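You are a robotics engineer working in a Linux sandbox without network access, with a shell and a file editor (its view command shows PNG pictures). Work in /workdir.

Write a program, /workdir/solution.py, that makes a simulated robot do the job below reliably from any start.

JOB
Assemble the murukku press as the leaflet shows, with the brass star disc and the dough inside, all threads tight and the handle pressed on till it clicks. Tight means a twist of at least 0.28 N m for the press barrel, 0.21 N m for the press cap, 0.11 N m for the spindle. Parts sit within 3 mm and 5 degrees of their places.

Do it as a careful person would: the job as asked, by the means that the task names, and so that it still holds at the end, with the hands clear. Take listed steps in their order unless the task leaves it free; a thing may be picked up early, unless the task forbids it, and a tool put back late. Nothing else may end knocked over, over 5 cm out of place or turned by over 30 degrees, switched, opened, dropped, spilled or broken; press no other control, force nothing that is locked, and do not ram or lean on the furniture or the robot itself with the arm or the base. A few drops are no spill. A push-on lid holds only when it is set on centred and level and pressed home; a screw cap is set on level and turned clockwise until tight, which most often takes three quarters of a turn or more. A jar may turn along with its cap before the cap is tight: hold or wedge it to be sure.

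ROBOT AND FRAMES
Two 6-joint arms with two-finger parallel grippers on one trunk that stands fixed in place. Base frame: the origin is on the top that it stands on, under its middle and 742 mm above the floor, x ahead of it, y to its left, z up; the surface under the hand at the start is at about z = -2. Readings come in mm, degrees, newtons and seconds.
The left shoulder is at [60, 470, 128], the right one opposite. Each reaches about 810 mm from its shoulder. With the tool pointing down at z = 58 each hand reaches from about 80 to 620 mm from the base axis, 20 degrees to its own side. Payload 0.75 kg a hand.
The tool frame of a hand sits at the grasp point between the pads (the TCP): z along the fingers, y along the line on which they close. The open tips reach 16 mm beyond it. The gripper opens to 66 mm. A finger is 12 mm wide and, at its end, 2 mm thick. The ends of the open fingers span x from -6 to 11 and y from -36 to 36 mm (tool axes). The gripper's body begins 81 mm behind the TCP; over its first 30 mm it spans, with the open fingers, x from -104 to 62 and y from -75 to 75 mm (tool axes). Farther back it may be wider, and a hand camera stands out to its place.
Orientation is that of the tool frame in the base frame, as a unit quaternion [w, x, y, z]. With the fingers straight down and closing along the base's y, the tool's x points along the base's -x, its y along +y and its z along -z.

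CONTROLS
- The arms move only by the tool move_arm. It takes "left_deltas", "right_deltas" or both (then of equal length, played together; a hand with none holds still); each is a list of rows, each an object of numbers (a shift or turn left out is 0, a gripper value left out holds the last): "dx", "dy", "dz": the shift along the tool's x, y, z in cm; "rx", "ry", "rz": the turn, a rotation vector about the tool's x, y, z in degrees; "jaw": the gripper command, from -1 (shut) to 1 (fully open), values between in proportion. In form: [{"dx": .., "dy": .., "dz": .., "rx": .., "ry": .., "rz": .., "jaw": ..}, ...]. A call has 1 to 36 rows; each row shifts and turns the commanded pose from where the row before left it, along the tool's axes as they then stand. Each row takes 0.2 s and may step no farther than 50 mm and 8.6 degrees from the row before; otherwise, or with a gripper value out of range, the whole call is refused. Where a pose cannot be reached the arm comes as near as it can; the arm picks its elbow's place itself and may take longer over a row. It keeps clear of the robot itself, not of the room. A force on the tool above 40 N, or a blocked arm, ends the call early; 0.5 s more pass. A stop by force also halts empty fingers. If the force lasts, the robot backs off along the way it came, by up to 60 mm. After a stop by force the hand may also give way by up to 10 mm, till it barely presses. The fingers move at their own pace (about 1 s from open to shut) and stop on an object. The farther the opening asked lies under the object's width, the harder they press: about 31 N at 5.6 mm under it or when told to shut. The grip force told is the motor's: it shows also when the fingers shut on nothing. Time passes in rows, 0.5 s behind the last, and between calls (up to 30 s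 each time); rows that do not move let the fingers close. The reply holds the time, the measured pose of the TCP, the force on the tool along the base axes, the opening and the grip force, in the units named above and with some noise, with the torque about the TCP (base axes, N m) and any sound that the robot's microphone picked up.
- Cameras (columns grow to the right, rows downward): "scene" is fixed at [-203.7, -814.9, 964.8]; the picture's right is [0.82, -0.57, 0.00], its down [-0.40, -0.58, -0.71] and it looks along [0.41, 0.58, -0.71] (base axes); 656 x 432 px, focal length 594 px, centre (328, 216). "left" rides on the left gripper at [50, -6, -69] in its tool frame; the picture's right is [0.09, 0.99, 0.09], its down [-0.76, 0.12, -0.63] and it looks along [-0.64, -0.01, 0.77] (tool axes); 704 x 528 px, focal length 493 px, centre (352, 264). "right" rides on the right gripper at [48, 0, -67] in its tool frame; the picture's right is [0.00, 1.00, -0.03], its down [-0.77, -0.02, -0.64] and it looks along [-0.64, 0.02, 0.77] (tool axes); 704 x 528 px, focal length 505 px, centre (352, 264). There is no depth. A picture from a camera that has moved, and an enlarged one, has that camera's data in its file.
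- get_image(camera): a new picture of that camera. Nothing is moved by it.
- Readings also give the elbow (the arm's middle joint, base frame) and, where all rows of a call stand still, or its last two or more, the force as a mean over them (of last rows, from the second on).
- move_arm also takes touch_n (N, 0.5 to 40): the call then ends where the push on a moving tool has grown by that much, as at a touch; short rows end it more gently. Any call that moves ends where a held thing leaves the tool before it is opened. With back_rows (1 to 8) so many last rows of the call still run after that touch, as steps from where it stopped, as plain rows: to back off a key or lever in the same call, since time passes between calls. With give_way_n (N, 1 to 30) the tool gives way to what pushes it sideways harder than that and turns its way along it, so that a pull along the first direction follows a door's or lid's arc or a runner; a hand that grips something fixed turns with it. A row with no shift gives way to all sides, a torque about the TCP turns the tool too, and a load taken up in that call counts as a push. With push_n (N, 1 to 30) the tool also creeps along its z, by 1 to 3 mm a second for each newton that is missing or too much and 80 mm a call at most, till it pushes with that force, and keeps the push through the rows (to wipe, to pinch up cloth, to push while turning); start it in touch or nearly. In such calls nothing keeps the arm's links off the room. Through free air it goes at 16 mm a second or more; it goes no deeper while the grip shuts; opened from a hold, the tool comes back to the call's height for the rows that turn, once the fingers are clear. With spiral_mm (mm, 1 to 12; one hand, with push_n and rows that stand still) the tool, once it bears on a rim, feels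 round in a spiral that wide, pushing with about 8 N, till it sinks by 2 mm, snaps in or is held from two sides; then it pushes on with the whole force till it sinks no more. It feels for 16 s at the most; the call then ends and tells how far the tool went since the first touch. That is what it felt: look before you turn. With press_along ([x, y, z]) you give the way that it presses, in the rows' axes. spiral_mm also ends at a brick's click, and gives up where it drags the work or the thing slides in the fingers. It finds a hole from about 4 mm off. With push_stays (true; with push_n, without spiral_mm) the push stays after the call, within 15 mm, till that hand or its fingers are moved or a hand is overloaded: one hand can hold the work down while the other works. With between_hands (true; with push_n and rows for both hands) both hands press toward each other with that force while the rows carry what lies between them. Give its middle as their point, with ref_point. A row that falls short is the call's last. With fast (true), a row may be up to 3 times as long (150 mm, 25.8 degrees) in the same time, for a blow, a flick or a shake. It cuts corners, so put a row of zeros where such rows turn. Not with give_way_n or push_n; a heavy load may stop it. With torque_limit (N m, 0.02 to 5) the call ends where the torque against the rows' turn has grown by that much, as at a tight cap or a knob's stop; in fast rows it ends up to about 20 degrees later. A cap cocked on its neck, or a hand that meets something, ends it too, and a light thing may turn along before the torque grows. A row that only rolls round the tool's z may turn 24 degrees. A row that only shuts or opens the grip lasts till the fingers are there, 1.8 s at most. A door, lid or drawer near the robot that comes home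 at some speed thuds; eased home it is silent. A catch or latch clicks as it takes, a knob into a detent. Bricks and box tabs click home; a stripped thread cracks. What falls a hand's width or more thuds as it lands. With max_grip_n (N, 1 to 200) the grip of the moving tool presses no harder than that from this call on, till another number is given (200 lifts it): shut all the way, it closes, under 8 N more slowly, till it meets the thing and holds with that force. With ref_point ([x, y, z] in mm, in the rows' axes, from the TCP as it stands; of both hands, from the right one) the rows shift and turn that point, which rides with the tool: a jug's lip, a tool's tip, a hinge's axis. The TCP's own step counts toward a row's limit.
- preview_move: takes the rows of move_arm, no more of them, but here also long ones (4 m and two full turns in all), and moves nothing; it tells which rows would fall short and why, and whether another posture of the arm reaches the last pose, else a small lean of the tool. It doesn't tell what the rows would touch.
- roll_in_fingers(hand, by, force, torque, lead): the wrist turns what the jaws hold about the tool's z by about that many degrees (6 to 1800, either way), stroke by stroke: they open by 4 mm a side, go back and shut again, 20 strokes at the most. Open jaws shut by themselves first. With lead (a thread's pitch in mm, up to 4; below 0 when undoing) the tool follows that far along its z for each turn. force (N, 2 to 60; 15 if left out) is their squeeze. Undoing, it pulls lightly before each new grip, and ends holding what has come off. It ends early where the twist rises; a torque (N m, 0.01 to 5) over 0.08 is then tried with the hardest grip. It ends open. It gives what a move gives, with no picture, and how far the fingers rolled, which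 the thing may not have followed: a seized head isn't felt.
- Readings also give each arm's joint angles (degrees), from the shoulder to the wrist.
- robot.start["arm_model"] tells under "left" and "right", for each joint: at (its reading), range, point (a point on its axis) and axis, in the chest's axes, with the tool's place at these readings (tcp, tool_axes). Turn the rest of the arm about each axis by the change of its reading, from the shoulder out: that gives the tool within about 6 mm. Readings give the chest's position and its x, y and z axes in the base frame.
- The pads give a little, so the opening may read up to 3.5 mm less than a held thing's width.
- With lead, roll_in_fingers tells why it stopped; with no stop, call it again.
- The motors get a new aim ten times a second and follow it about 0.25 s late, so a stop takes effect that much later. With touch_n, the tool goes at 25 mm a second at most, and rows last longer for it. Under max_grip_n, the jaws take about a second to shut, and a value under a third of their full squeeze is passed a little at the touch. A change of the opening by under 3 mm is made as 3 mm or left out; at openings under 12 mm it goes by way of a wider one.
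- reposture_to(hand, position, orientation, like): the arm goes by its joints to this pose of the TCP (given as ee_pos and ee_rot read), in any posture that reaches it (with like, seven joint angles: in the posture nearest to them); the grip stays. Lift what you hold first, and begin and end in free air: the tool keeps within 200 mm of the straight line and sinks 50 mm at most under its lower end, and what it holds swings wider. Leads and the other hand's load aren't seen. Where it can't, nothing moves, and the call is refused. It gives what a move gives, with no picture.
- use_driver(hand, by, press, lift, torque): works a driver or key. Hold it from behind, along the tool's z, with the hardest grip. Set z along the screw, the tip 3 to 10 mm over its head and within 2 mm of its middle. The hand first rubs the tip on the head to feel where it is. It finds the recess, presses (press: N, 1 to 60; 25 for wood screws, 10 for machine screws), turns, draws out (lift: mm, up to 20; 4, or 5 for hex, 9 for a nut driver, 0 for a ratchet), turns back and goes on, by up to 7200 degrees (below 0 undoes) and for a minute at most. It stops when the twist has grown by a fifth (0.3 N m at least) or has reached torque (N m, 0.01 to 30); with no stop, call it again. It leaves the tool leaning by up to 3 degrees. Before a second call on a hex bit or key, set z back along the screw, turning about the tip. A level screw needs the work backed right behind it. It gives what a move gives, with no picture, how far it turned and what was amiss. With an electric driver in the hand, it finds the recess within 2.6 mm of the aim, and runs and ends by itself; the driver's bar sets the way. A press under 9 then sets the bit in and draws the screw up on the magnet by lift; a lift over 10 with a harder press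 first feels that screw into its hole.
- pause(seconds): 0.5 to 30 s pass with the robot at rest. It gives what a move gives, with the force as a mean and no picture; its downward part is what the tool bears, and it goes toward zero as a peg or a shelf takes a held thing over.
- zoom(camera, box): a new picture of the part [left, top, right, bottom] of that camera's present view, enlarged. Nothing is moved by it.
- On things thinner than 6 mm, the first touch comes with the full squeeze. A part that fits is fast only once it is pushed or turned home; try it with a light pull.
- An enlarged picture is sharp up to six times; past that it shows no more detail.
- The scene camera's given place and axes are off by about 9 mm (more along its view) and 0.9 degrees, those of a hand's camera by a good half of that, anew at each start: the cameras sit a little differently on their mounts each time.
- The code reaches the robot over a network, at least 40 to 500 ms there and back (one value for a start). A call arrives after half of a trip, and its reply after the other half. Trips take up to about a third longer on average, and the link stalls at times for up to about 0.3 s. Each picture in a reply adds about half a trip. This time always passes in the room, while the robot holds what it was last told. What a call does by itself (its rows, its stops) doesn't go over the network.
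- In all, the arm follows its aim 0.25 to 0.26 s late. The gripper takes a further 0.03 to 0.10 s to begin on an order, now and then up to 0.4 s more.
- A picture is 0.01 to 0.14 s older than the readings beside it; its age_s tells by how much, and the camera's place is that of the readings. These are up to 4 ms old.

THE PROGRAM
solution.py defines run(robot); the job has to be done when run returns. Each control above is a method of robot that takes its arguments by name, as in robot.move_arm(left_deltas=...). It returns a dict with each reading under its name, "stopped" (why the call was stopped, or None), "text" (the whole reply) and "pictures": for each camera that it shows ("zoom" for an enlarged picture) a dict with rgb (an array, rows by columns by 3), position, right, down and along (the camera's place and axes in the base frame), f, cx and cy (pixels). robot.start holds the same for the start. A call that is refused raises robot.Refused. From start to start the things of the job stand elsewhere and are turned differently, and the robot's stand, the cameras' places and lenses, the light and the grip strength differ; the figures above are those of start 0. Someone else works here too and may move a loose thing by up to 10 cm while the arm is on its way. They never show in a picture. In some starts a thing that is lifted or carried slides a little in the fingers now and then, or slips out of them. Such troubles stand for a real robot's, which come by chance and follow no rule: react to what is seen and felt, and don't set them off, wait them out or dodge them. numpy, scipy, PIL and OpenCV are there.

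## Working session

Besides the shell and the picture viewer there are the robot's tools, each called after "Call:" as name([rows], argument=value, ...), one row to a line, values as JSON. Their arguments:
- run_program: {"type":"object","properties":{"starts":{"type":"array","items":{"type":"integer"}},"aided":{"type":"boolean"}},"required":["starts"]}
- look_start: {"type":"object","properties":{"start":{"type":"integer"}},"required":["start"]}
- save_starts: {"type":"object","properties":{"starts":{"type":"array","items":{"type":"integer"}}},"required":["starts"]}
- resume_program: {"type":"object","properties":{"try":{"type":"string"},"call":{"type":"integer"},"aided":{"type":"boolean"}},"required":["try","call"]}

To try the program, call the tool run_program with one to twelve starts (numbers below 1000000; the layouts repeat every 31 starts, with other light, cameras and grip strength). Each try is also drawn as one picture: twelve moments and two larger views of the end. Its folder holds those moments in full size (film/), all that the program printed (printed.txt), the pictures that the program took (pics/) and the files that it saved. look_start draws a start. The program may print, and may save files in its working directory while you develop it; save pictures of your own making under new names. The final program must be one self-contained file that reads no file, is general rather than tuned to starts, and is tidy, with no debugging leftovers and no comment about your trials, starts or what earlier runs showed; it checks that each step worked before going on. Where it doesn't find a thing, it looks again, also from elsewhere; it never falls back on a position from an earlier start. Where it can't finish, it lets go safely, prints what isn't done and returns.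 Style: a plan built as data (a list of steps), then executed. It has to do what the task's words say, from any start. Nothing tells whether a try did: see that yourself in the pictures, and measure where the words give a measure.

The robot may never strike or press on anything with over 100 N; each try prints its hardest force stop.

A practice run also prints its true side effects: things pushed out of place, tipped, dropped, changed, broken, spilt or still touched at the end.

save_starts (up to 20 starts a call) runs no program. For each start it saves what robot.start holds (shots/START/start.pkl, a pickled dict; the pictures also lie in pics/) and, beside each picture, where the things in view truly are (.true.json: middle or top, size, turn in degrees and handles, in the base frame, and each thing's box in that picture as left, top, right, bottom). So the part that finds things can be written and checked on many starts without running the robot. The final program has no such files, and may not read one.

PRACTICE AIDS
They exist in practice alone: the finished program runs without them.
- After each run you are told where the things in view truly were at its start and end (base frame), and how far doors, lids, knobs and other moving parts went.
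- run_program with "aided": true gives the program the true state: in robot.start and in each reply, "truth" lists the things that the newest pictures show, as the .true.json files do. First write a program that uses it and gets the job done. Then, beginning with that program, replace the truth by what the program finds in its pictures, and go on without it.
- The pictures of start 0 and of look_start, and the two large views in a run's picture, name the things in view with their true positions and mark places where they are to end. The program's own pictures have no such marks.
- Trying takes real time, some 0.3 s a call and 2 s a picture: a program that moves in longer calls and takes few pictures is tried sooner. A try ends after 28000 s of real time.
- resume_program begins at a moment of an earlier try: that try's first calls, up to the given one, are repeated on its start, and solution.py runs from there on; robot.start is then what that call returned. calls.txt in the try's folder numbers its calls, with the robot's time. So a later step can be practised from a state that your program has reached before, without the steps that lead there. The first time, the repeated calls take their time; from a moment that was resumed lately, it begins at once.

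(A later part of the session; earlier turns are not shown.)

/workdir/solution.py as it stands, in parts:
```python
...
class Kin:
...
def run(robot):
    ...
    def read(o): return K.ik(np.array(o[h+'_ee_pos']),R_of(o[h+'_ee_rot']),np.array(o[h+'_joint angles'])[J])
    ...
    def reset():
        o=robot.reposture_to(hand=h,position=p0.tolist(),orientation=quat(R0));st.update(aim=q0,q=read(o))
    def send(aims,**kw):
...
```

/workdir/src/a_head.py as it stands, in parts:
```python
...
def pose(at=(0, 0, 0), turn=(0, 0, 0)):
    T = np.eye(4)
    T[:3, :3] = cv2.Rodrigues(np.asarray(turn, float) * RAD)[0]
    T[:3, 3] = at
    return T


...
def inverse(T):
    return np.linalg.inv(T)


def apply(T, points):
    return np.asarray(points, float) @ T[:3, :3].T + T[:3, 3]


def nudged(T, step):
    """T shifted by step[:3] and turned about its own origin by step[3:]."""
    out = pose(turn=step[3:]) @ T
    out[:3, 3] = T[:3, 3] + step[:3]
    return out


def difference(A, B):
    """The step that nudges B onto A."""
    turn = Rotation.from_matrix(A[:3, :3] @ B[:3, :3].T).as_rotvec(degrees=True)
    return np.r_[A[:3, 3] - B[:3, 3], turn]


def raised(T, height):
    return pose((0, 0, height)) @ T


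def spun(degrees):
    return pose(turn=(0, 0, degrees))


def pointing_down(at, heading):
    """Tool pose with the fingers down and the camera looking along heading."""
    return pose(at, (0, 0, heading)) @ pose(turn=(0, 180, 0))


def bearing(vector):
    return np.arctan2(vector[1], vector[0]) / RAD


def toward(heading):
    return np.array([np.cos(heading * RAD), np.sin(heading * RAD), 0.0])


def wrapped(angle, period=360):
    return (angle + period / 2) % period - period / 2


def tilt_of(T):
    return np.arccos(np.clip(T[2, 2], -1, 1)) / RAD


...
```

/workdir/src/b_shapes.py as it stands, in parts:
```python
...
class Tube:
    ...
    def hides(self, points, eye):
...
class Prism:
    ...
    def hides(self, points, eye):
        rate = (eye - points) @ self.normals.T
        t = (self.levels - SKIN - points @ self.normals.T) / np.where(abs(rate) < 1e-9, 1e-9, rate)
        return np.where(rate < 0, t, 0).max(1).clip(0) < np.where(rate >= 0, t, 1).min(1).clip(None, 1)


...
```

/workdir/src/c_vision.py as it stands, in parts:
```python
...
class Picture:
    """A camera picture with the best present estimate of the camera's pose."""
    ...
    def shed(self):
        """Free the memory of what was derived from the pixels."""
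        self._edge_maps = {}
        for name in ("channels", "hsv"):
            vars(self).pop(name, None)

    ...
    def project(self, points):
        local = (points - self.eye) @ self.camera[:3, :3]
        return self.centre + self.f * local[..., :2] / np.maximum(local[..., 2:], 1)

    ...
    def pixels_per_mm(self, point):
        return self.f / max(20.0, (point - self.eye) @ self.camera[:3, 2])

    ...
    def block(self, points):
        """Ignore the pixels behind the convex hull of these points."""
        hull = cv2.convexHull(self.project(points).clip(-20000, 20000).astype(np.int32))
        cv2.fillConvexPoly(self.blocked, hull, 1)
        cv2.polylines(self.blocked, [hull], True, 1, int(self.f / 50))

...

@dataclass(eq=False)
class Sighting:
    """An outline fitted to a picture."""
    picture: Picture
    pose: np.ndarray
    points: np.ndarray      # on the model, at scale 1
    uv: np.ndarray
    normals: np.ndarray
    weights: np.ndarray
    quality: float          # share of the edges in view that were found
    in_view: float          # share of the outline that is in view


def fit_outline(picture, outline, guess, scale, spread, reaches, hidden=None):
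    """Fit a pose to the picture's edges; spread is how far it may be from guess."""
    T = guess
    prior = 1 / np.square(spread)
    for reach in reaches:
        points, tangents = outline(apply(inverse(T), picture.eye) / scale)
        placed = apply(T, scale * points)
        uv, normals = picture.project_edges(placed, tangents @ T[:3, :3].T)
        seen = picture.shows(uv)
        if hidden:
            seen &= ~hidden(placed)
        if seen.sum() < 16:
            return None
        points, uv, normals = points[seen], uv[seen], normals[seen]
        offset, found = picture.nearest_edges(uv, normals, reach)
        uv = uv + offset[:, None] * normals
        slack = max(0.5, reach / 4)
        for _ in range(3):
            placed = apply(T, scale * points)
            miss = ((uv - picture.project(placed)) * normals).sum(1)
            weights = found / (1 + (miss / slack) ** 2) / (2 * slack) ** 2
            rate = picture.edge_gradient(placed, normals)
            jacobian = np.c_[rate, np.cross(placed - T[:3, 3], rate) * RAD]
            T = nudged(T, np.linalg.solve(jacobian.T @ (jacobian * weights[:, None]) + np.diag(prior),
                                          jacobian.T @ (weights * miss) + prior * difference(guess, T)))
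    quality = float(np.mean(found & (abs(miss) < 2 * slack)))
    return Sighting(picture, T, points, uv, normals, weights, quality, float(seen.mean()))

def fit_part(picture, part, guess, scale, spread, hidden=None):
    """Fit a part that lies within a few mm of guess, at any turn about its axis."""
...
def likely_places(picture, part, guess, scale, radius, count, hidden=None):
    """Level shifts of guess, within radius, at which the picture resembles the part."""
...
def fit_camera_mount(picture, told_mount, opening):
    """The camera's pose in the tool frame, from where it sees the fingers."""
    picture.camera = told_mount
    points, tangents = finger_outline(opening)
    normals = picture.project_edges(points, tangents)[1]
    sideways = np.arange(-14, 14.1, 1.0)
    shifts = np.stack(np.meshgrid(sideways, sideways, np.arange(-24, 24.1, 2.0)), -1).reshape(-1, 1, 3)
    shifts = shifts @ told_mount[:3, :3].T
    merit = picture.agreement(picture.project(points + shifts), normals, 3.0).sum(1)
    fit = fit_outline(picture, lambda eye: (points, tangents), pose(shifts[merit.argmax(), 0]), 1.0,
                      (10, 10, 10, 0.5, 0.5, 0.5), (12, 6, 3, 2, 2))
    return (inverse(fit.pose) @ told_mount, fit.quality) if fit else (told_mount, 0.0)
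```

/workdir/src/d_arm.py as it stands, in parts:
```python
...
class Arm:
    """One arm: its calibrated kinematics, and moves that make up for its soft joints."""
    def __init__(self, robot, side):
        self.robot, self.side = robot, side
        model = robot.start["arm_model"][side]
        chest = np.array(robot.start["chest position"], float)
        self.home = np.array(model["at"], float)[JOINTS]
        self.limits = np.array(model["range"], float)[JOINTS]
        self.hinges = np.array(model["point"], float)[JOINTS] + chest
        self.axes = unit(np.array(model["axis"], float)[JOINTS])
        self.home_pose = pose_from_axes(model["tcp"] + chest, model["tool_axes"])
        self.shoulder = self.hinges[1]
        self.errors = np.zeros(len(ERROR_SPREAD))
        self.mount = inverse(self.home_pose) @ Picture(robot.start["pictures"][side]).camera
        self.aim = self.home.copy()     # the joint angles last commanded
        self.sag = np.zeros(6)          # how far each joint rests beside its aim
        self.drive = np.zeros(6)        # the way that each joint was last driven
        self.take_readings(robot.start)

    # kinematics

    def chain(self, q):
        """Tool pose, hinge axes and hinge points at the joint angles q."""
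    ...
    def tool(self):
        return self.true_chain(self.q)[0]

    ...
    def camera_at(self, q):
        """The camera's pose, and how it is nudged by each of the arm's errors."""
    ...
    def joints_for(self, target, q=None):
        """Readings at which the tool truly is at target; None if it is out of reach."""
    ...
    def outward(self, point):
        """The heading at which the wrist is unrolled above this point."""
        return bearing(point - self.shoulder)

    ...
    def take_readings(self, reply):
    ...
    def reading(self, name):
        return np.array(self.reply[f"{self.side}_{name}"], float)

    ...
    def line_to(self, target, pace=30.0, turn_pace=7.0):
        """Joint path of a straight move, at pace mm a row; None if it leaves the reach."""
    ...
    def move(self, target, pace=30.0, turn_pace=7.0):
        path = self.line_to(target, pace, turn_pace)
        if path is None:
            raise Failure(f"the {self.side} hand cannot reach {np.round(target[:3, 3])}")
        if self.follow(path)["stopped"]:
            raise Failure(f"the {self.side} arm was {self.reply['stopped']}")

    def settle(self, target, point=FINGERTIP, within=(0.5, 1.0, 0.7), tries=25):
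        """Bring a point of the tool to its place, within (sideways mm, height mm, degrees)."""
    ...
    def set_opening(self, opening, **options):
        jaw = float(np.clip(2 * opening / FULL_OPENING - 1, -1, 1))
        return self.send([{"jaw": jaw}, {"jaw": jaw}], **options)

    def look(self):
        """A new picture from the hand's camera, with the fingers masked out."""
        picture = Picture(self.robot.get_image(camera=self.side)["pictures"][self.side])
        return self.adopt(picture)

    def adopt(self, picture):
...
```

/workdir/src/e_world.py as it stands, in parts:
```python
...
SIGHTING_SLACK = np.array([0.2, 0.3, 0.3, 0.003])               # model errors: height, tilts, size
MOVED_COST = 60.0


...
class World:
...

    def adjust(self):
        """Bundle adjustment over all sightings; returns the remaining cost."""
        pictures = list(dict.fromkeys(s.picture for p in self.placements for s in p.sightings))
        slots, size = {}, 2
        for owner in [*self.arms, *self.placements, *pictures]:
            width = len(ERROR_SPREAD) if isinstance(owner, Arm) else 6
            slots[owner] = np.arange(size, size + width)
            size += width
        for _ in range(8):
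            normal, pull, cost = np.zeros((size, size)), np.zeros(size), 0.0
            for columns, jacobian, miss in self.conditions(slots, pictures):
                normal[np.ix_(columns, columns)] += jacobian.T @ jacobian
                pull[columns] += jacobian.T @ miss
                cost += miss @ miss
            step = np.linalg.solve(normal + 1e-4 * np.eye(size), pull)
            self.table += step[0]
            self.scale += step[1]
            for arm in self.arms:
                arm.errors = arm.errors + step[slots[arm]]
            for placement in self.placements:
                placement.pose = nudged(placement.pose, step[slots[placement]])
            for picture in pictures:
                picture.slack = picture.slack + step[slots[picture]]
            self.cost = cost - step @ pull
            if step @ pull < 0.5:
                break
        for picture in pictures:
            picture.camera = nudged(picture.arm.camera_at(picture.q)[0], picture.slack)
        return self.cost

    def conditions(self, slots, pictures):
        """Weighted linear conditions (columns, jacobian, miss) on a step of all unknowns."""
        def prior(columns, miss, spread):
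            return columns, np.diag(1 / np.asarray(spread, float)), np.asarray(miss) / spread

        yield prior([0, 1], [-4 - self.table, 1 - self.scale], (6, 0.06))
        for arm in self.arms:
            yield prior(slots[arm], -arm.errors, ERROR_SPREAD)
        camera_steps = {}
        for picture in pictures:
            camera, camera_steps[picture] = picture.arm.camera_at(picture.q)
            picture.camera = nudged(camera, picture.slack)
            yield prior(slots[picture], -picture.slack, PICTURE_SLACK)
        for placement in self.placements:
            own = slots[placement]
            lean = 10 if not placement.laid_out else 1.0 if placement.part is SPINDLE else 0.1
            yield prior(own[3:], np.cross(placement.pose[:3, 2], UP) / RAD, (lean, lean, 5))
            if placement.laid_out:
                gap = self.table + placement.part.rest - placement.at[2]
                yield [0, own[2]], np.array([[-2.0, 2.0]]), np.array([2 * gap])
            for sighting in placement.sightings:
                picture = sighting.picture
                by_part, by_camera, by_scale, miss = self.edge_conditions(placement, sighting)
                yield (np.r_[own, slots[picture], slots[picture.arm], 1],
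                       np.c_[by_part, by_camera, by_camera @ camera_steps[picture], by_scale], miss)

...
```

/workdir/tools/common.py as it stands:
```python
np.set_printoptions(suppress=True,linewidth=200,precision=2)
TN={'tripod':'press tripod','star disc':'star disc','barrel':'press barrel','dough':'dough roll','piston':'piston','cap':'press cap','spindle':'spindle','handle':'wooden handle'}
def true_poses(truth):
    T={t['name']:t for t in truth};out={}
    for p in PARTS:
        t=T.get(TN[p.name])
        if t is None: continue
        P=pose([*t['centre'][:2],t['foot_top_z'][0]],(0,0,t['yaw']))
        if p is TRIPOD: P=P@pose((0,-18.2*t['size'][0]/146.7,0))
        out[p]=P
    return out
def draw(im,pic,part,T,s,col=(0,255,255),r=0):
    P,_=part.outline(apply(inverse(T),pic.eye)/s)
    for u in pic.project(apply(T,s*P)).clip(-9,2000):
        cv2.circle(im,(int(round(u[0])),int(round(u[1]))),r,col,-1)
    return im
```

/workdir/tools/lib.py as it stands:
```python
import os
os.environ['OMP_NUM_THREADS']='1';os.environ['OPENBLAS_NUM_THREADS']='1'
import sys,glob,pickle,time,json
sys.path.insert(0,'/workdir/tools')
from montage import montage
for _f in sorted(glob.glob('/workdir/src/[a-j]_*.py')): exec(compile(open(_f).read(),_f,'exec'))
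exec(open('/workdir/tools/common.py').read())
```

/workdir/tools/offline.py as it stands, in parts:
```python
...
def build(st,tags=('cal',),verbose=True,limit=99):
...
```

```bash
cd /workdir && python - <<'E'
s=open('src/e_world.py').read()
a=s.index('@dataclass');b=s.index('    def adjust(self)')
s=s[:a]+'''@dataclass(eq=False)
class Placement:
    """A part during a time in which it stays put."""
    part: Part
    pose: np.ndarray
    rest: float             # expected height above the table
    slack: tuple            # how far its height and its lean may be from that
    sightings: list = field(default_factory=list)

    @property
    def at(self):
        return self.pose[:3, 3]


class World:
    """Estimates the parts' poses, their scale, the table's height and the arms' errors together."""

    def __init__(self, arms):
        self.arms = arms
        self.table, self.scale = -4.0, 1.0
        self.placements = []
        self.current = {}
        self.cost = 0.0

    def forget(self, part):
        """The part is about to be moved."""
        self.current.pop(part, None)

    def hider(self, picture, part):
        """A test for the points that the other parts hide in the picture."""
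        def hidden(points):
            covered = np.zeros(len(points), bool)
            for other in self.current.values():
                if other.part is not part:
                    into = np.diag([1 / self.scale] * 3 + [1]) @ inverse(other.pose)
                    covered |= other.part.hides(apply(into, points), apply(into, picture.eye))
            return covered
        return hidden

    def spot(self, picture, part, guess, radius):
        """The part's sighting within radius of guess, or None."""
        hidden, best = self.hider(picture, part), None
        for place in likely_places(picture, part, guess, self.scale, radius, 1 if radius <= 30 else 3, hidden):
            for farther in (0, -0.04, 0.04, -0.08, 0.08):
                start = pose(farther * (place[:3, 3] + part.height * UP - picture.eye)) @ place
                fit = fit_part(picture, part, start, self.scale, (10, 10, 10, 2, 2, 10), hidden)
                if fit and fit.in_view > 0.55 and (best is None or fit.quality > best.quality):
                    best = fit
                if not fit or not 0.45 < fit.quality < 0.86 or fit.in_view < 0.45:
                    break
        return best if best and best.quality > GOOD_FIT else None

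    def observe(self, picture, wanted=()):
        """Find the known parts near their places and the wanted ones anywhere; returns those seen."""
        sightings = {}
        for part in PARTS:
            known = self.current.get(part)
            if known and any(sighting.picture is picture for sighting in known.sightings):
                continue
            sighting = known and self.spot(picture, part, known.pose, 30)
            if not sighting and part in wanted:
                sighting = self.spot(picture, part, pose((300, 0, self.table + part.rest)), 510)
            if sighting:
                sightings[part] = sighting
        picture.shed()
        self.record(sightings)
        return sightings

    def record(self, sightings):
        """Take in one picture's sightings; one that contradicts the rest marks a moved part."""
        for part, sighting in sightings.items():
            if part not in self.current:
                untouched = all(placement.part is not part for placement in self.placements)
                self.expect(part, sighting.pose, part.rest, LAID_OUT if untouched else MOVED)
            self.current[part].sightings.append(sighting)
        allowed, suspects = self.cost + MOVED_COST + 10 * len(sightings), list(sightings)
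        while suspects and self.adjust() > allowed:
            part = min(suspects, key=self.cost_without_newest)
            suspects.remove(part)
            old = self.current[part]
            self.expect(part, sightings[part].pose, old.rest, MOVED).sightings.append(old.sightings.pop())
            if not suspects:
                self.adjust()

    def expect(self, part, T, rest, slack):
        """Begin a new placement of the part."""
        self.current[part] = Placement(part, T, rest, slack)
        self.placements.append(self.current[part])
        return self.current[part]

    def cost_without_newest(self, part):
        sightings = self.current[part].sightings
        newest = sightings.pop()
        cost = self.adjust()
        sightings.append(newest)
        return cost

'''+s[b:]
s=s.replace('MOVED_COST = 60.0\n','''LAID_OUT, MOVED = (0.5, 0.1), (4.0, 4.0)                        # slack of a part's height and lean
MOVED_COST = 50.0
GOOD_FIT = 0.76
''')
a=s.index('            lean = 10');b=s.index('            for sighting in placement.sightings:\n                picture')
s=s[:a]+'''            height, lean = placement.slack
            lean = max(lean, 1.0) if placement.part is SPINDLE else lean
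            yield prior(own[3:], np.cross(placement.pose[:3, 2], UP) / RAD, (lean, lean, 30))
            gap = self.table + placement.rest - placement.at[2]
            yield [0, own[2]], np.array([[-1.0, 1.0]]) / height, np.array([gap]) / height
'''+s[b:]
open('src/e_world.py','w').write(s)

s=open('src/d_arm.py').read()
s=s.replace('''        self.mount = inverse(self.home_pose) @ Picture(robot.start["pictures"][side]).camera
''','')
s=s.replace('''        self.take_readings(robot.start)

''','''        self.take_readings(robot.start)
        picture = Picture(robot.start["pictures"][side])
        self.mount = fit_camera_mount(picture, inverse(self.tool) @ picture.camera, self.opening)

''',1)
open('src/d_arm.py','w').write(s)
s=open('src/c_vision.py').read()
s=s.replace("    return (inverse(fit.pose) @ told_mount, fit.quality) if fit else (told_mount, 0.0)","    return inverse(fit.pose) @ told_mount if fit else told_mount")
open('src/c_vision.py','w').write(s)
E
cat > src/f_rig.py <<'E'
# ------------------------------------------------------------------- the rig

# Views for the left hand, mirrored for the right: TCP, heading, lean ahead, lean aside.
SURVEY = [((270, 270, 230), 0, -15, 0), ((300, 400, 200), -90, 0, 0), ((310, 170, 200), 80, 0, 0),
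          ((190, 300, 170), -10, 12, 20), ((340, 240, 190), -130, 0, -15), ((230, 90, 200), -40, -10, -15),
          ((300, 130, 170), -95, 8, 15)]
PARKED = ((240, 340, 210), -40)


class Rig:
    """The two arms and what they know."""

    def __init__(self, robot):
        self.left, self.right = self.arms = [Arm(robot, "left"), Arm(robot, "right")]
        self.world = World(self.arms)
        self.overview = [arm.adopt(Picture(robot.start["pictures"][arm.side])) for arm in self.arms]

    def mirrored(self, arm, at, heading, ahead=0, aside=0):
        side = 1 if arm is self.left else -1
        return pointing_down(np.multiply(at, (1, side, 1)), side * heading) @ pose(turn=(side * aside, -ahead, 0))

    def park(self, arm):
        arm.move(self.mirrored(arm, *PARKED))

    def missing(self):
        return [part for part in PARTS if part not in self.world.current]

    def survey(self):
        """Find all parts, and calibrate the arms on them."""
        for arm in self.arms:
            for view in SURVEY:
                arm.move(self.mirrored(arm, *view))
                self.overview.append(arm.look())
                self.world.observe(self.overview[-1], self.missing())
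            self.park(arm)
        for picture in self.overview:
            picture.camera = nudged(picture.arm.camera_at(picture.q)[0], picture.slack)
            self.world.observe(picture, self.missing())


E
cat > tools/devtail.py <<'E'
# ---- development harness
import pickle as _pk, os as _os, sys as _sys, json as _js, time as _tm, traceback as _tb, io as _io
np.set_printoptions(suppress=True, linewidth=200, precision=2)
_LOG = open('log.txt', 'w')
def log(*a):
    print(*a, file=_LOG); _LOG.flush()
exec(open('/workdir/tools/common.py').read())
class Proxy:
    def __init__(s, robot, n=0):
        s.r, s.n, s.start, s.Refused, s.truth, s.t0 = robot, n, robot.start, robot.Refused, {}, _tm.time()
        s.note(robot.start)
    def note(s, o):
        for t in o.get('truth') or []: s.truth[t['name']] = t
    def __getattr__(s, name):
        def call(**kw):
            s.n += 1
            o = getattr(s.r, name)(**kw); s.note(o)
            h = kw.get('hand') or ('left' if 'left_deltas' in kw else 'right')
            opts = {k: (len(v) if k.endswith('deltas') else v) for k, v in kw.items() if k not in ('position', 'orientation', 'like')}
            if h + '_ee_pos' in o:
                std = ('time', 'left_', 'right_', 'chest', 'left joints allow', 'right joints allow')
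                extra = [l for l in o['text'].split('\n') if l and not l.startswith(std)]
                log(f"   #{s.n} t{o['time']:.0f} {name[:6]} {opts} p{o[h+'_ee_pos']} F{o[h+'_contact_force']} M{o[h+'_ft_torque']} o{o[h+'_opening']} g{o[h+'_grip_force']}", 'STOP:' + str(o['stopped']) if o['stopped'] else '', extra or '')
            else: log(f"   #{s.n} {name} {opts}", o.get('text', '')[:200] if name == 'preview_move' else '')
            return o
        return call
class _P(_pk.Pickler):
    def persistent_id(s, o):
        if isinstance(o, Proxy): return ('robot',)
        if isinstance(o, Part) and o in PARTS: return ('part', o.name)
        if isinstance(o, type) and globals().get(o.__name__) is o and o.__module__ == Arm.__module__: return ('class', o.__name__)
def save(rig, name):
    for p in rig.world.placements:
        for x in p.sightings: x.picture.shed()
    n = rig.left.robot.n
    _P(open(f'ck_{n:04d}_{name}.pkl', 'wb')).dump((n, rig)); log('== checkpoint', name, n, 'real %.0f s' % (_tm.time() - rig.left.robot.t0))
def load(f, proxy):
    class U(_pk.Unpickler):
        def persistent_load(s, i): return proxy if i[0] == 'robot' else globals()[i[1]] if i[0] == 'class' else next(p for p in PARTS if p.name == i[1])
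    n, rig = U(open(f, 'rb')).load()
    if proxy: proxy.n = n
    return rig
_observe = World.observe
def _obs(self, picture, *a, **k):
    n = len(self.placements); t = _tm.process_time(); S = _observe(self, picture, *a, **k)
    log('  seen', ' '.join(f'{p.name}:{v.quality:.2f}/{v.in_view:.1f}' for p, v in S.items()), '| cost %.1f s %.3f table %.1f' % (self.cost, self.scale, self.table), 'new', [p.part.name for p in self.placements[n:]], 'slack', picture.slack, '%.1fs' % (_tm.process_time() - t))
    return S
World.observe = _obs
_look = Arm.look
def _lk(self):
    p = _look(self); p.n = self.robot.n; return p
Arm.look = _lk
_settle = Arm.settle
def _st(self, target, point=FINGERTIP, *a, **k):
    n = self.robot.n; r = _settle(self, target, point, *a, **k)
    log('  settled', r, self.robot.n - n, 'calls, miss', difference(self.tool @ pose(point), target @ pose(point)), 'sag', self.sag); return r
Arm.settle = _st
def report(rig):
    TP = true_poses(list(rig.left.robot.truth.values()))
    for a in rig.arms: log(a.side, a.errors)
    for p in rig.world.current.values(): log(' ', p.part.name, len(p.sightings), p.at, 'tilt %.1f' % tilt_of(p.pose), difference(p.pose, TP[p.part])[:3] if p.part in TP else '')
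def truth(rig, *names):
    for n in names: log('  TRUE', rig.left.robot.truth.get(TN[n]))
def run(robot):
    proxy = Proxy(robot)
    try:
        script(load(RESUME, proxy) if RESUME else Rig(proxy))
    except Exception:
        log(_tb.format_exc()); print(_tb.format_exc()[-700:])
E
cat > tools/build.py <<'E'
import sys,glob
# build.py script.py [checkpoint]   |   build.py final
src=''.join(open(f).read() for f in sorted(glob.glob('/workdir/src/[a-j]_*.py')))
if sys.argv[1]=='final': out=src.rstrip()+'\n'
else:
    ck=glob.glob('/workdir/runs/'+sys.argv[2])[0] if len(sys.argv)>2 else None
    out=src+f'\nRESUME={ck!r}\n'+open('/workdir/tools/devtail.py').read()+open(sys.argv[1]).read()
    print(ck)
compile(out,'solution.py','exec');open('/workdir/solution.py','w').write(out)
E
mkdir -p dev; cat > dev/s1.py <<'E'
def script(rig):
    rig.survey(); report(rig); save(rig,'survey')
    W=rig.world;s=W.scale;tri=W.current[TRIPOD];arm=rig.right
    yaw=bearing(tri.pose[:3,0]);out=arm.outward(tri.at)
    b,h=min(((yaw+l+60,yaw+l+60+e) for l in LEGS for e in(90,-90)),key=lambda x:abs(wrapped(x[1]-out-20)))
    grip=pointing_down(tri.at+32.5*s*toward(b)+(76.5*s-8)*UP,h)@pose(-FINGERTIP)
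    arm.set_opening(24)
    arm.move(raised(grip,60));W.observe(arm.look())
    grip=pointing_down(tri.at+32.5*s*toward(b)+(76.5*s-8)*UP,h)@pose(-FINGERTIP)
    arm.move(raised(grip,20),10);log(difference(arm.tool,raised(grip,20)))
    arm.move(grip,8);log(difference(arm.tool,grip));arm.settle(grip);W.observe(arm.look())
    arm.set_opening(0);arm.look();rel=inverse(arm.tool)@tri.pose;save(rig,'gripped')
    arm.move(raised(arm.tool,25),8);arm.look();truth(rig,'tripod');arm.take_readings(arm.robot.pause(seconds=1))
    goal=pose((190,-35,W.table),(0,0,yaw))@inverse(rel)
    arm.move(raised(goal,25),15);arm.look();truth(rig,'tripod');arm.robot.get_image(camera='scene')
    arm.move(goal,5);arm.set_opening(24);arm.move(raised(arm.tool,70),10);W.forget(TRIPOD);W.observe(arm.look(),[TRIPOD]);report(rig)
    rig.park(arm);save(rig,'moved')
E
cat > tmp/t7.py <<'E'
exec(open('/workdir/tools/lib.py').read())
class FR:
    def __init__(s,st): s.start=st
for st in (2,11):
  rig=Rig(FR(pickle.load(open(f'shots/{st}/start.pkl','rb'))))
  for arm in rig.arms:
    for v in SURVEY+[PARKED]:
        T=rig.mirrored(arm,*v);p=arm.line_to(T);print(arm.side,v,arm.joints_for(T),p and len(p),T[:3,2])
        if p: arm.q=p[-1]
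E
python tmp/t7.py; python tools/build.py dev/s1.py
```

```text
left ((270, 270, 230), 0, -15, 0) [ 37.38  -5.66  97.5    9.21 100.09  38.  ] 6 [-0.26  0.   -0.97]
left ((300, 400, 200), -90, 0, 0) [ 16.3  -20.32 116.13  -0.04  84.2  -73.74] 16 [ 0. -0. -1.]
left ((310, 170, 200), 80, 0, 0) [ 50.19   6.11  87.78   0.03  86.09 130.14] 27 [ 0.  0. -1.]
left ((190, 300, 170), -10, 12, 20) [ 43.37 -42.26 139.28  11.2   62.23  29.9 ] 16 [ 0.14 -0.37 -0.92]
left ((340, 240, 190), -130, 0, -15) [ 39.34  -8.42 108.13   0.14  65.29 -90.75] 20 [ 0.2  -0.17 -0.97]
left ((230, 90, 200), -40, -10, -15) [ 69.71  22.74  65.71  -8.34 107.64  28.26] 16 [ 0.03  0.31 -0.95]
left ((300, 130, 170), -95, 8, 15) [ 47.21  15.02  82.91  15.95  88.07 -49.22] 12 [-0.27 -0.11 -0.96]
left ((240, 340, 210), -40) [ 35.85 -25.89 118.61  -0.    87.32  -4.2 ] 11 [ 0. -0. -1.]
right ((270, 270, 230), 0, -15, 0) [ 37.37  -5.67  97.52   9.21 100.08  37.99] 8 [-0.26  0.   -0.97]
right ((300, 400, 200), -90, 0, 0) [ 16.29 -20.31 116.13  -0.04  84.19 -73.75] 16 [ 0.  0. -1.]
right ((310, 170, 200), 80, 0, 0) [ 50.19   6.1   87.8    0.04  86.07 130.14] 27 [ 0. -0. -1.]
right ((190, 300, 170), -10, 12, 20) [ 43.35 -42.25 139.3   11.22  62.21  29.87] 16 [ 0.14  0.37 -0.92]
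right ((340, 240, 190), -130, 0, -15) [ 39.33  -8.4  108.13   0.14  65.27 -90.75] 20 [ 0.2   0.17 -0.97]
right ((230, 90, 200), -40, -10, -15) [ 69.69  22.72  65.73  -8.33 107.62  28.25] 16 [ 0.03 -0.31 -0.95]
right ((300, 130, 170), -95, 8, 15) [ 47.2   15.02  82.92  15.95  88.05 -49.23] 12 [-0.27  0.11 -0.96]
right ((240, 340, 210), -40) [ 35.82 -25.89 118.62   0.    87.31  -4.22] 11 [ 0.  0. -1.]
left ((270, 270, 230), 0, -15, 0) [ 37.37  -5.68  97.5    9.21 100.11  37.99] 7 [-0.26  0.   -0.97]
left ((300, 400, 200), -90, 0, 0) [ 16.26 -20.33 116.13  -0.04  84.22 -73.78] 16 [ 0. -0. -1.]
left ((310, 170, 200), 80, 0, 0) [ 50.18   6.11  87.76   0.03  86.11 130.13] 27 [ 0.  0. -1.]
left ((190, 300, 170), -10, 12, 20) [ 43.35 -42.27 139.28  11.21  62.26  29.88] 16 [ 0.14 -0.37 -0.92]
left ((340, 240, 190), -130, 0, -15) [ 39.3   -8.42 108.13   0.15  65.3  -90.78] 20 [ 0.2  -0.17 -0.97]
left ((230, 90, 200), -40, -10, -15) [ 69.71  22.71  65.74  -8.34 107.64  28.26] 16 [ 0.03  0.31 -0.95]
left ((300, 130, 170), -95, 8, 15) [ 47.19  14.99  82.94  15.95  88.08 -49.24] 12 [-0.27 -0.11 -0.96]
left ((240, 340, 210), -40) [ 35.83 -25.91 118.62  -0.    87.35  -4.22] 11 [ 0. -0. -1.]
right ((270, 270, 230), 0, -15, 0) [ 37.39  -5.66  97.48   9.21 100.12  38.02] 7 [-0.26  0.   -0.97]
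right ((300, 400, 200), -90, 0, 0) [ 16.3  -20.33 116.12  -0.05  84.23 -73.74] 16 [ 0.  0. -1.]
right ((310, 170, 200), 80, 0, 0) [ 50.19   6.12  87.75   0.03  86.11 130.15] 27 [ 0. -0. -1.]
right ((190, 300, 170), -10, 12, 20) [ 43.39 -42.25 139.28  11.19  62.24  29.93] 16 [ 0.14  0.37 -0.92]
right ((340, 240, 190), -130, 0, -15) [ 39.33  -8.41 108.12   0.14  65.3  -90.75] 20 [ 0.2   0.17 -0.97]
right ((230, 90, 200), -40, -10, -15) [ 69.7   22.75  65.66  -8.34 107.68  28.26] 16 [ 0.03 -0.31 -0.95]
right ((300, 130, 170), -95, 8, 15) [ 47.21  15.02  82.9   15.95  88.09 -49.22] 12 [-0.27  0.11 -0.96]
right ((240, 340, 210), -40) [ 35.85 -25.89 118.6   -0.01  87.35  -4.19] 11 [ 0.  0. -1.]
None
```

Call:
run_program(starts=[2], aided=true)

```text
start 2: the program ran to its end; ended at 129 s after 58 calls; force stops 0; side effects: none; picture: runs/008_start2/film.png
truly, at the start (base frame, mm): press tripod middle [351.0, -43.0, 29.0], turned -161.0 degrees; star disc middle [242.0, 211.0, 5.0], turned 101.0 degrees; dough roll middle [367.0, 288.0, 24.0], turned 29.0 degrees; piston middle [285.0, -291.0, 7.0], turned 103.0 degrees; press barrel middle [366.0, 183.0, 37.0], turned -47.0 degrees; press cap middle [419.0, -227.0, 9.0], turned 124.0 degrees; spindle middle [458.0, -344.0, 44.0], turned -40.0 degrees; wooden handle middle [320.0, -383.0, 4.0], turned -164.0 degrees; disc tray middle [315.0, 259.0, -2.0], turned -93.0 degrees; noodle disc middle [243.0, 313.0, 5.0], turned -93.0 degrees; murukku press leaflet middle [604.0, 23.0, 124.0], turned -84.0 degrees; spindle tray middle [373.0, -309.0, 8.0], turned -76.0 degrees
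truly, at the end (base frame, mm): press tripod middle [196.0, -55.0, 29.0], turned -161.0 degrees; star disc middle [242.0, 211.0, 5.0], turned 101.0 degrees; piston middle [285.0, -291.0, 7.0], turned 103.0 degrees; press cap middle [419.0, -227.0, 9.0], turned 124.0 degrees; spindle middle [458.0, -344.0, 44.0], turned -40.0 degrees; wooden handle middle [320.0, -383.0, 4.0], turned -164.0 degrees; disc tray middle [315.0, 259.0, -2.0], turned -93.0 degrees; spindle tray middle [373.0, -309.0, 8.0], turned -76.0 degrees; napkin middle [359.0, -570.0, 14.0], its own corners [[359.0, -552.0, -8.0], [357.0, -671.0, 0.0], [395.0, -684.0, -8.0], [426.0, -448.0, -8.0]], 30% lying open
```

```bash
cd /workdir && cut -c1-230 runs/008_start2/log.txt
```

```text
   #1 t2 move_a {'left_deltas': 6} p[269.7, 269.1, 229.4] F[10.8, -10.5, 3.3] M[-0.16, -0.33, 0.06] o66.1 g0.2  
   #2 get_image {'camera': 'left'} 
  seen dough:0.95/1.0 | cost 2.5 s 0.981 table -4.6 new ['dough'] slack [-0.  0.  0.  0. -0. -0.] 2.5s
   #3 t9 move_a {'left_deltas': 16} p[295.6, 386.1, 199.9] F[11.4, -3.5, 5.5] M[0.06, 0.42, 0.02] o66.1 g0.1  
   #4 get_image {'camera': 'left'} 
  seen star disc:0.97/1.0 barrel:0.97/1.0 dough:0.92/1.0 | cost 5.0 s 0.978 table -5.9 new ['star disc', 'barrel'] slack [ 0.02 -0.01  0.02  0.   -0.    0.  ] 2.4s
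   #5 t17 move_a {'left_deltas': 26} p[298.2, 164.7, 198.0] F[-10.0, 13.6, -6.9] M[-0.09, -0.16, -0.04] o66.1 g0.1  
   #6 get_image {'camera': 'left'} 
  seen star disc:0.96/1.0 barrel:0.99/0.9 dough:0.96/1.0 | cost 7.8 s 0.984 table -6.9 new [] slack [ 0.03  0.01 -0.04 -0.   -0.01 -0.  ] 2.1s
   #7 t24 move_a {'left_deltas': 16} p[179.9, 293.0, 174.1] F[6.5, -7.6, 6.3] M[0.1, 0.12, -0.01] o66.1 g0.0  
   #8 get_image {'camera': 'left'} 
  seen star disc:0.95/1.0 barrel:0.88/1.0 dough:0.91/0.9 | cost 11.7 s 0.983 table -6.1 new [] slack [ 0.03 -0.07 -0.02 -0.03 -0.    0.  ] 3.1s
   #9 t32 move_a {'left_deltas': 20} p[330.8, 232.1, 185.6] F[-9.0, 8.1, -4.9] M[-0.07, 0.01, -0.02] o66.1 g0.0  
   #10 get_image {'camera': 'left'} 
  seen barrel:0.94/0.9 piston:0.80/0.6 | cost 17.8 s 0.984 table -6.7 new ['piston'] slack [-0.08  0.15 -0.24  0.05  0.01 -0.  ] 3.0s
   #11 t39 move_a {'left_deltas': 16} p[217.8, 87.2, 197.7] F[-7.6, 20.0, -9.4] M[-0.36, -0.05, -0.05] o66.1 g0.0  
   #12 get_image {'camera': 'left'} 
  seen tripod:0.96/1.0 | cost 18.2 s 0.984 table -6.6 new ['tripod'] slack [ 0.    0.    0.02  0.   -0.01  0.  ] 2.1s
   #13 t44 move_a {'left_deltas': 12} p[288.9, 121.0, 173.1] F[11.8, -14.1, 3.8] M[0.3, 0.18, -0.11] o66.1 g0.1  
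   #14 get_image {'camera': 'left'} 
  seen piston:0.87/1.0 | cost 19.3 s 0.984 table -6.7 new [] slack [-0.02  0.02 -0.02  0.01  0.   -0.01] 2.0s
   #15 t49 move_a {'left_deltas': 11} p[228.5, 332.0, 211.1] F[9.7, -8.1, 3.9] M[-0.27, -0.27, 0.0] o66.1 g0.1  
   #16 t52 move_a {'right_deltas': 8} p[269.8, -270.0, 230.9] F[9.5, 9.3, 4.4] M[-0.2, 0.09, 0.02] o66.1 g0.1  
   #17 get_image {'camera': 'right'} 
  seen piston:0.91/1.0 cap:0.94/1.0 handle:0.90/0.8 | cost 31.6 s 0.985 table -7.0 new ['cap', 'handle'] slack [ 0.  0.  0.  0. -0.  0.] 1.3s
   #18 t57 move_a {'right_deltas': 15} p[296.0, -404.1, 196.6] F[10.6, 5.2, 5.0] M[-0.13, 0.34, -0.03] o66.1 g0.1  
   #19 get_image {'camera': 'right'} 
  seen piston:0.97/1.0 cap:0.92/0.9 handle:0.95/1.0 | cost 61.7 s 0.984 table -7.7 new [] slack [-0.    0.   -0.15 -0.   -0.01  0.06] 0.8s
   #20 t64 move_a {'right_deltas': 27} p[305.0, -173.3, 200.6] F[-8.5, -12.9, -6.6] M[0.33, -0.14, 0.03] o66.1 g0.0  
   #21 get_image {'camera': 'right'} 
  seen piston:0.95/1.0 cap:0.92/1.0 spindle:0.86/1.0 handle:0.93/1.0 | cost 71.2 s 0.983 table -6.8 new ['spindle'] slack [ 0.14  0.08 -0.01 -0.   -0.02 -0.  ] 0.8s
   #22 t69 move_a {'right_deltas': 16} p[185.0, -303.8, 169.9] F[8.6, 4.4, 5.5] M[-0.18, 0.29, 0.13] o66.1 g0.0  
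   #23 get_image {'camera': 'right'} 
  seen piston:0.95/1.0 cap:0.94/1.0 | cost 75.8 s 0.984 table -7.0 new [] slack [-0.05 -0.03  0.1   0.01 -0.02  0.01] 0.3s
   #24 t74 move_a {'right_deltas': 20} p[335.8, -243.7, 184.6] F[-9.6, -5.7, -5.1] M[0.28, -0.18, 0.0] o66.1 g0.2  
   #25 get_image {'camera': 'right'} 
  seen tripod:0.90/0.7 piston:0.82/0.6 | cost 90.8 s 0.984 table -7.7 new [] slack [ 0.06 -0.02  0.01 -0.   -0.01  0.  ] 0.7s
   #26 t78 move_a {'right_deltas': 16} p[228.8, -96.7, 200.0] F[-5.1, -18.8, -6.8] M[0.34, -0.05, 0.08] o66.1 g0.0  
   #27 get_image {'camera': 'right'} 
  seen tripod:0.94/1.0 cap:0.93/0.9 | cost 92.0 s 0.984 table -7.6 new [] slack [-0.01 -0.06 -0.01 -0.01  0.01 -0.01] 0.5s
   #28 t82 move_a {'right_deltas': 12} p[297.5, -135.2, 165.4] F[12.2, 12.8, 3.3] M[-0.32, 0.09, 0.06] o66.1 g0.0  
   #29 get_image {'camera': 'right'} 
  seen tripod:0.92/0.7 | cost 92.5 s 0.984 table -7.6 new [] slack [ 0.01  0.06  0.08  0.01  0.   -0.01] 0.6s
   #30 t86 move_a {'right_deltas': 11} p[236.0, -346.4, 213.0] F[8.2, 6.7, 3.5] M[0.27, -0.21, 0.0] o66.1 g0.0  
  seen barrel:0.95/1.0 dough:0.91/1.0 | cost 106.2 s 0.984 table -7.9 new [] slack [-0.13  0.01  0.01  0.01  0.05 -0.03] 0.3s
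  seen tripod:0.86/1.0 piston:0.95/1.0 cap:0.89/1.0 | cost 109.7 s 0.984 table -8.0 new [] slack [ 0.13  0.01  0.04  0.01 -0.03 -0.01] 1.4s
  seen  | cost 109.7 s 0.984 table -8.0 new [] slack [-0.03  0.11 -0.01  0.02  0.    0.01] 0.1s
  seen  | cost 109.7 s 0.984 table -8.0 new [] slack [ 0.08 -0.1   0.11 -0.03 -0.03 -0.  ] 0.2s
  seen  | cost 109.7 s 0.984 table -8.0 new [] slack [ 0.01 -0.03  0.1   0.01  0.    0.02] 0.0s
  seen  | cost 109.7 s 0.984 table -8.0 new [] slack [ 0.06 -0.14  0.05 -0.05 -0.02 -0.01] 0.0s
  seen  | cost 109.7 s 0.984 table -8.0 new [] slack [-0.02  0.16 -0.25  0.05  0.   -0.01] 0.3s
  seen  | cost 109.7 s 0.984 table -8.0 new [] slack [ 0.01 -0.1   0.05 -0.02 -0.02 -0.  ] 0.1s
  seen  | cost 109.7 s 0.984 table -8.0 new [] slack [ 0.01  0.09 -0.06  0.03 -0.    0.  ] 0.3s
  seen  | cost 109.7 s 0.984 table -8.0 new [] slack [-0.22 -0.16  0.05 -0.03  0.06 -0.07] 0.1s
  seen  | cost 109.7 s 0.984 table -8.0 new [] slack [ 0.1   0.11 -0.18  0.01 -0.02  0.05] 0.1s
  seen  | cost 109.7 s 0.984 table -8.0 new [] slack [ 0.13  0.12  0.03  0.   -0.02  0.  ] 0.0s
  seen  | cost 109.7 s 0.984 table -8.0 new [] slack [-0.08 -0.03  0.1   0.02 -0.02  0.02] 0.1s
  seen  | cost 109.7 s 0.984 table -8.0 new [] slack [ 0.04  0.03 -0.05 -0.   -0.01  0.01] 0.2s
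  seen  | cost 109.7 s 0.984 table -8.0 new [] slack [-0.08 -0.12 -0.07 -0.02  0.02 -0.01] 0.1s
  seen  | cost 109.7 s 0.984 table -8.0 new [] slack [-0.02  0.06  0.07  0.01  0.01 -0.  ] 0.2s
left [ 0.79  0.19 -0.1  -3.9  -0.6   3.18 -0.45 -1.78  0.33  0.25 -0.1   0.12 -0.06 -0.01  0.12  0.12 -0.01]
right [ 0.09 -0.1   0.29  0.36 -1.93  0.22  0.45  1.78  0.12  0.2   0.02  0.2  -0.05  0.09 -0.07  0.1   0.  ]
  dough 5 [369.4  291.63  -4.06] tilt 0.0 [2.4  3.63 0.94]
  star disc 3 [244.66 214.11   4.3 ] tilt 0.0 [2.66 3.11 0.3 ]
  barrel 5 [369.31 186.39  -4.2 ] tilt 0.1 [3.31 3.39 0.8 ]
  piston 8 [ 290.01 -287.68   -2.92] tilt 0.0 [5.01 3.32 2.08]
  tripod 5 [349.68 -22.62  -8.44] tilt 0.0 [4.53 3.37 0.56]
  cap 6 [ 423.83 -222.98   -4.4 ] tilt 0.1 [4.83 4.02 0.6 ]
  handle 3 [ 325.48 -379.88   -4.39] tilt 0.0 [5.48 3.12 0.61]
  spindle 1 [ 464.36 -341.16   -3.89] tilt 0.2 [6.36 2.84 1.11]
== checkpoint survey 30 real 83 s
   #31 t91 move_a {'right_deltas': 2} p[236.0, -347.9, 213.2] F[8.6, 6.9, 4.7] M[-0.04, -0.07, -0.02] o23.8 g0.0  
   #32 t94 move_a {'right_deltas': 14} p[379.1, -32.6, 131.6] F[-16.3, -22.1, -6.6] M[0.21, -0.26, -0.05] o23.8 g0.0  
   #33 get_image {'camera': 'right'} 
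  seen tripod:0.91/0.8 | cost 110.5 s 0.983 table -7.9 new [] slack [ 0.    0.15  0.06  0.02  0.01 -0.01] 0.4s
   #34 t97 move_a {'right_deltas': 6} p[377.0, -32.8, 86.8] F[16.6, 22.2, 1.4] M[-0.3, 0.12, -0.03] o23.8 g0.1  
[-2.63  0.34 -7.15 -0.77  0.48  0.22]
   #35 t98 move_a {'right_deltas': 4} p[379.0, -31.5, 73.4] F[15.5, 20.6, 1.2] M[-0.27, 0.19, -0.01] o23.8 g0.0  
[-0.63  1.66 -0.44  0.29  0.22  0.19]
   #36 t100 move_a {'right_deltas': 2} p[378.7, -34.6, 73.0] F[-6.1, -7.5, -5.4] M[0.33, -0.15, 0.02] o23.8 g0.0  
   #37 t101 move_a {'right_deltas': 2} p[382.6, -31.3, 79.1] F[-7.5, -11.5, -3.8] M[0.05, 0.09, -0.01] o23.8 g0.1  
   #38 t102 move_a {'right_deltas': 2} p[379.8, -33.7, 71.6] F[8.5, 14.0, 2.8] M[-0.28, 0.14, 0.0] o23.8 g0.0  
   #39 t103 move_a {'right_deltas': 2} p[379.3, -33.2, 71.5] F[16.8, 22.5, 2.0] M[-0.25, 0.25, 0.0] o23.8 g0.6  
   #40 t104 move_a {'right_deltas': 2} p[379.7, -33.1, 71.2] F[2.2, 1.6, -5.4] M[0.34, -0.11, 0.02] o23.8 g0.0  
   #41 t105 move_a {'right_deltas': 2} p[379.7, -32.6, 73.4] F[-4.0, -6.8, -6.7] M[0.34, -0.12, -0.01] o23.8 g0.1  
   #42 t106 move_a {'right_deltas': 2} p[379.8, -32.8, 75.9] F[0.8, -0.4, -3.5] M[0.23, -0.27, -0.01] o23.8 g0.1  
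   #43 t107 move_a {'right_deltas': 2} p[380.3, -32.8, 74.6] F[7.7, 10.7, 2.2] M[-0.26, 0.13, 0.03] o23.8 g0.0  
   #44 t108 move_a {'right_deltas': 2} p[379.8, -33.1, 73.1] F[13.0, 16.0, 2.9] M[-0.34, 0.15, 0.03] o23.8 g0.2  
  settled True 9 calls, miss [ 0.19 -0.02 -0.78 -0.13 -0.09  0.02] sag [-0.1   0.9   0.12  0.2   0.11 -0.14]
   #45 get_image {'camera': 'right'} 
  seen  | cost 110.5 s 0.983 table -7.9 new [] slack [0. 0. 0. 0. 0. 0.] 0.3s
   #46 t110 move_a {'right_deltas': 2} p[379.4, -32.9, 73.1] F[5.3, 5.4, -0.7] M[-0.26, 0.17, -0.07] o6.7 g30.3  
   #47 get_image {'camera': 'right'} 
== checkpoint gripped 47 real 101 s
   #48 t112 move_a {'right_deltas': 6} p[379.3, -33.0, 95.4] F[-5.0, -7.5, -13.5] M[0.25, -0.34, -0.01] o6.7 g30.2  
   #49 get_image {'camera': 'right'} 
  TRUE {'name': 'press tripod', 'centre': [352.0, -43.0, 52.0], 'size': [145.0, 128.0, 76.0], 'yaw': -160.0, 'tilt': 0, 'foot_top_z': [13.0, 90.0]}
   #50 t114 pause {'seconds': 1} p[379.3, -33.0, 95.5] F[-4.8, -7.6, -13.7] M[0.29, -0.3, 0.0] o6.7 g30.2  
   #51 t117 move_a {'right_deltas': 13} p[222.2, -45.7, 92.4] F[9.1, 20.8, -6.5] M[-0.33, 0.01, 0.01] o6.7 g29.4  
   #52 get_image {'camera': 'right'} 
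  TRUE {'name': 'press tripod', 'centre': [193.0, -56.0, 49.0], 'size': [145.0, 128.0, 76.0], 'yaw': -160.0, 'tilt': 1, 'foot_top_z': [9.0, 88.0]}
   #53 get_image {'camera': 'scene'} 
   #54 t119 move_a {'right_deltas': 6} p[222.4, -45.1, 79.3] F[1.3, 4.5, -0.1] M[-0.37, -0.03, -0.05] o6.7 g30.1  
   #55 t122 move_a {'right_deltas': 2} p[223.0, -44.8, 78.9] F[1.7, 3.9, 1.7] M[-0.39, 0.05, 0.04] o23.5 g0.0  
   #56 t124 move_a {'right_deltas': 9} p[221.4, -44.1, 153.6] F[-0.2, 1.9, -8.3] M[0.28, -0.21, -0.01] o23.5 g0.1  
   #57 get_image {'camera': 'right'} 
  seen tripod:0.89/0.8 star disc:0.86/0.9 | cost 111.8 s 0.983 table -7.8 new ['tripod'] slack [-0.03 -0.02  0.03  0.01  0.    0.  ] 1.1s
left [ 0.82  0.18 -0.12 -3.9  -0.58  3.18 -0.44 -1.75  0.25  0.26 -0.1   0.1  -0.07 -0.01  0.12  0.11 -0.01]
right [ 0.12 -0.19  0.34  0.37 -1.94  0.25  0.44  1.75  0.17  0.2   0.06  0.18 -0.04  0.1  -0.07  0.09  0.  ]
  dough 5 [369.32 291.51  -3.89] tilt 0.0 [2.32 3.51 1.11]
  star disc 4 [244.59 214.06   4.44] tilt 0.0 [2.59 3.06 0.44]
  barrel 5 [369.19 186.29  -4.02] tilt 0.1 [3.19 3.29 0.98]
  piston 8 [ 289.68 -287.61   -2.74] tilt 0.1 [4.68 3.39 2.26]
  cap 6 [ 423.45 -222.94   -4.22] tilt 0.1 [4.45 4.06 0.78]
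  handle 3 [ 325.14 -379.76   -4.24] tilt 0.0 [5.14 3.24 0.76]
  spindle 1 [ 463.93 -341.02   -3.71] tilt 0.2 [5.93 2.98 1.29]
  tripod 1 [193.58 -35.26  -8.15] tilt 0.3 [3.43 2.73 0.85]
   #58 t129 move_a {'right_deltas': 13} p[232.8, -346.7, 212.1] F[6.6, 6.0, 0.8] M[0.17, -0.26, -0.06] o23.5 g0.1  
== checkpoint moved 58 real 119 s
```

View /workdir/runs/008_start2/film.png

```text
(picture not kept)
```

```bash
cd /workdir && cat >> tools/devtail.py <<'E'
_MOV = open('moves.jsonl', 'w')
_command = Arm.command
def _cm(self, aims, **o):
    q0, a0 = self.q.copy(), self.aim.copy(); r = _command(self, aims, **o)
    print(_js.dumps(dict(n=self.robot.n, side=self.side, q0=q0.tolist(), a0=a0.tolist(), aims=np.array(aims).tolist(), q=self.q.tolist(), opt=list(o), grip=float(self.reading('grip_force')), F=self.reading('contact_force').tolist(), M=self.reading('ft_torque').tolist())), file=_MOV); _MOV.flush()
    return r
Arm.command = _cm
def overlay(picture, items, s, name):
    im = cv2.resize(picture.rgb, None, fx=1, fy=1)
    for part, T in items: draw(im, picture, part, T, s, r=1)
    cv2.imwrite(f'ov_{picture.n:04d}_{name}.png', im[..., ::-1])
def scene(rig, at, half=90):
    r = rig.left.robot; p = Picture(SCENE0[0] if SCENE0 else r.get_image(camera='scene')['pictures']['scene'])
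    if not SCENE0: SCENE0.append(dict(rgb=p.rgb, f=p.f, cx=p.centre[0]+.5, cy=p.centre[1]+.5, position=p.eye, right=p.camera[:3,0], down=p.camera[:3,1], along=p.camera[:3,2]))
    c = p.project(np.array(at, float)); h = half * p.pixels_per_mm(np.array(at, float))
    r.zoom(camera='scene', box=[int(max(0, c[0]-1.5*h)), int(max(0, c[1]-h)), int(min(p.rgb.shape[1], c[0]+1.5*h)), int(min(p.rgb.shape[0], c[1]+h))])
SCENE0 = []
E
cat > dev/lib2.py <<'E'
PINCH=np.array([2.5,0,16.])
def pick(rig,arm,part,z,width,heading,margin=12,**opt):
    W=rig.world;s=W.scale
    G=lambda: pointing_down(W.current[part].at+z*UP,heading)@pose(-PINCH)
    top=part.height*s-z
    arm.set_opening(66)
    arm.move(pose(-25*toward(heading))@raised(G(),top+60));W.observe(arm.look())
    arm.set_opening(min(66,width+margin))
    arm.move(raised(G(),top+15),10);arm.settle(raised(G(),top+15),within=(1,3,1));p=arm.look();W.observe(p);overlay(p,[(part,W.current[part].pose)],s,'pre')
    arm.move(raised(G(),2),6);arm.settle(G(),within=(0.7,0.5 if part is DISC else 1.2,0.6))
    arm.set_opening(0,**opt);held=inverse(arm.tool)@W.current[part].pose;W.forget(part)
    arm.move(raised(arm.tool,45),10)
    return measure(rig,arm,part,held)
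def measure(rig,arm,part,held):
    p=arm.look();cam=p.camera;p.camera=arm.camera_mount
    f=fit_part(p,part,held,rig.world.scale,(2,2,2,2,2,5))
    log('held guess',difference(held@spun(-bearing(held[0,:2])*0),pose(turn=(0,180,0)))[:3],held[:3,2],'fit',f and (f.pose[:3,3],f.pose[:3,2]/RAD,f.quality,f.in_view))
    overlay(p,[(part,f.pose if f else held)],rig.world.scale,'held');p.camera=cam;truth(rig,part.name)
    return f.pose if f else held
def over(held,at,heading):
    T=pose(at)@inverse(held)
    return pose(at)@spun(heading-bearing(-T[:3,0]))@inverse(held)
def peek(rig,arm,part,held,tgt):
    p=arm.look();s=rig.world.scale
    if part: p.block(apply(arm.tool@held,s*np.array([part.radius*toward(a)+z*UP for a in range(0,360,15) for z in(0,part.height)])))
    rig.world.observe(p);overlay(p,[(x.part,x.pose) for x in rig.world.current.values()],s,'peek');log('target',rig.world.current[tgt].at)
E
cat dev/lib2.py - > dev/s2.py <<'E'
def script(rig):
    W=rig.world;s=W.scale;arm=rig.left
    held=pick(rig,arm,DISC,0.3,55*s,-60)
    tri=W.current[TRIPOD];h=arm.outward(tri.at)
    arm.move(raised(arm.tool,70))
    arm.move(over(held,tri.at+(76.5*s+45)*UP+45*toward(h),h));peek(rig,arm,DISC,held,TRIPOD)
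    arm.move(over(held,tri.at+(76.5*s+25)*UP+50*toward(h+90),h));peek(rig,arm,DISC,held,TRIPOD)
    tri=W.current[TRIPOD]
    T=over(held,tri.at+(76.5*s+2)*UP,h)
    arm.move(raised(T,20),10);arm.move(raised(T,3),5);arm.settle(T,held[:3,3],(0.4,0.8,0.8));arm.look();truth(rig,'star disc')
    arm.set_opening(66);arm.move(pose(-15*toward(h))@raised(arm.tool,40),10);arm.look();truth(rig,'star disc','tripod')
    save(rig,'disc')
    arm.move(raised(arm.tool,60))
    held=rig.held=pick(rig,arm,BARREL,85.2*s-22,56*s,-90)
    arm.move(raised(arm.tool,60))
    arm.move(over(held,tri.at+(76.5*s+15)*UP+55*toward(h+90),h));peek(rig,arm,BARREL,held,TRIPOD)
    save(rig,'barrelheld')
E
python tools/build.py dev/s2.py '008*/ck_0058*'
```

```text
/workdir/runs/008_start2/ck_0058_moved.pkl
```

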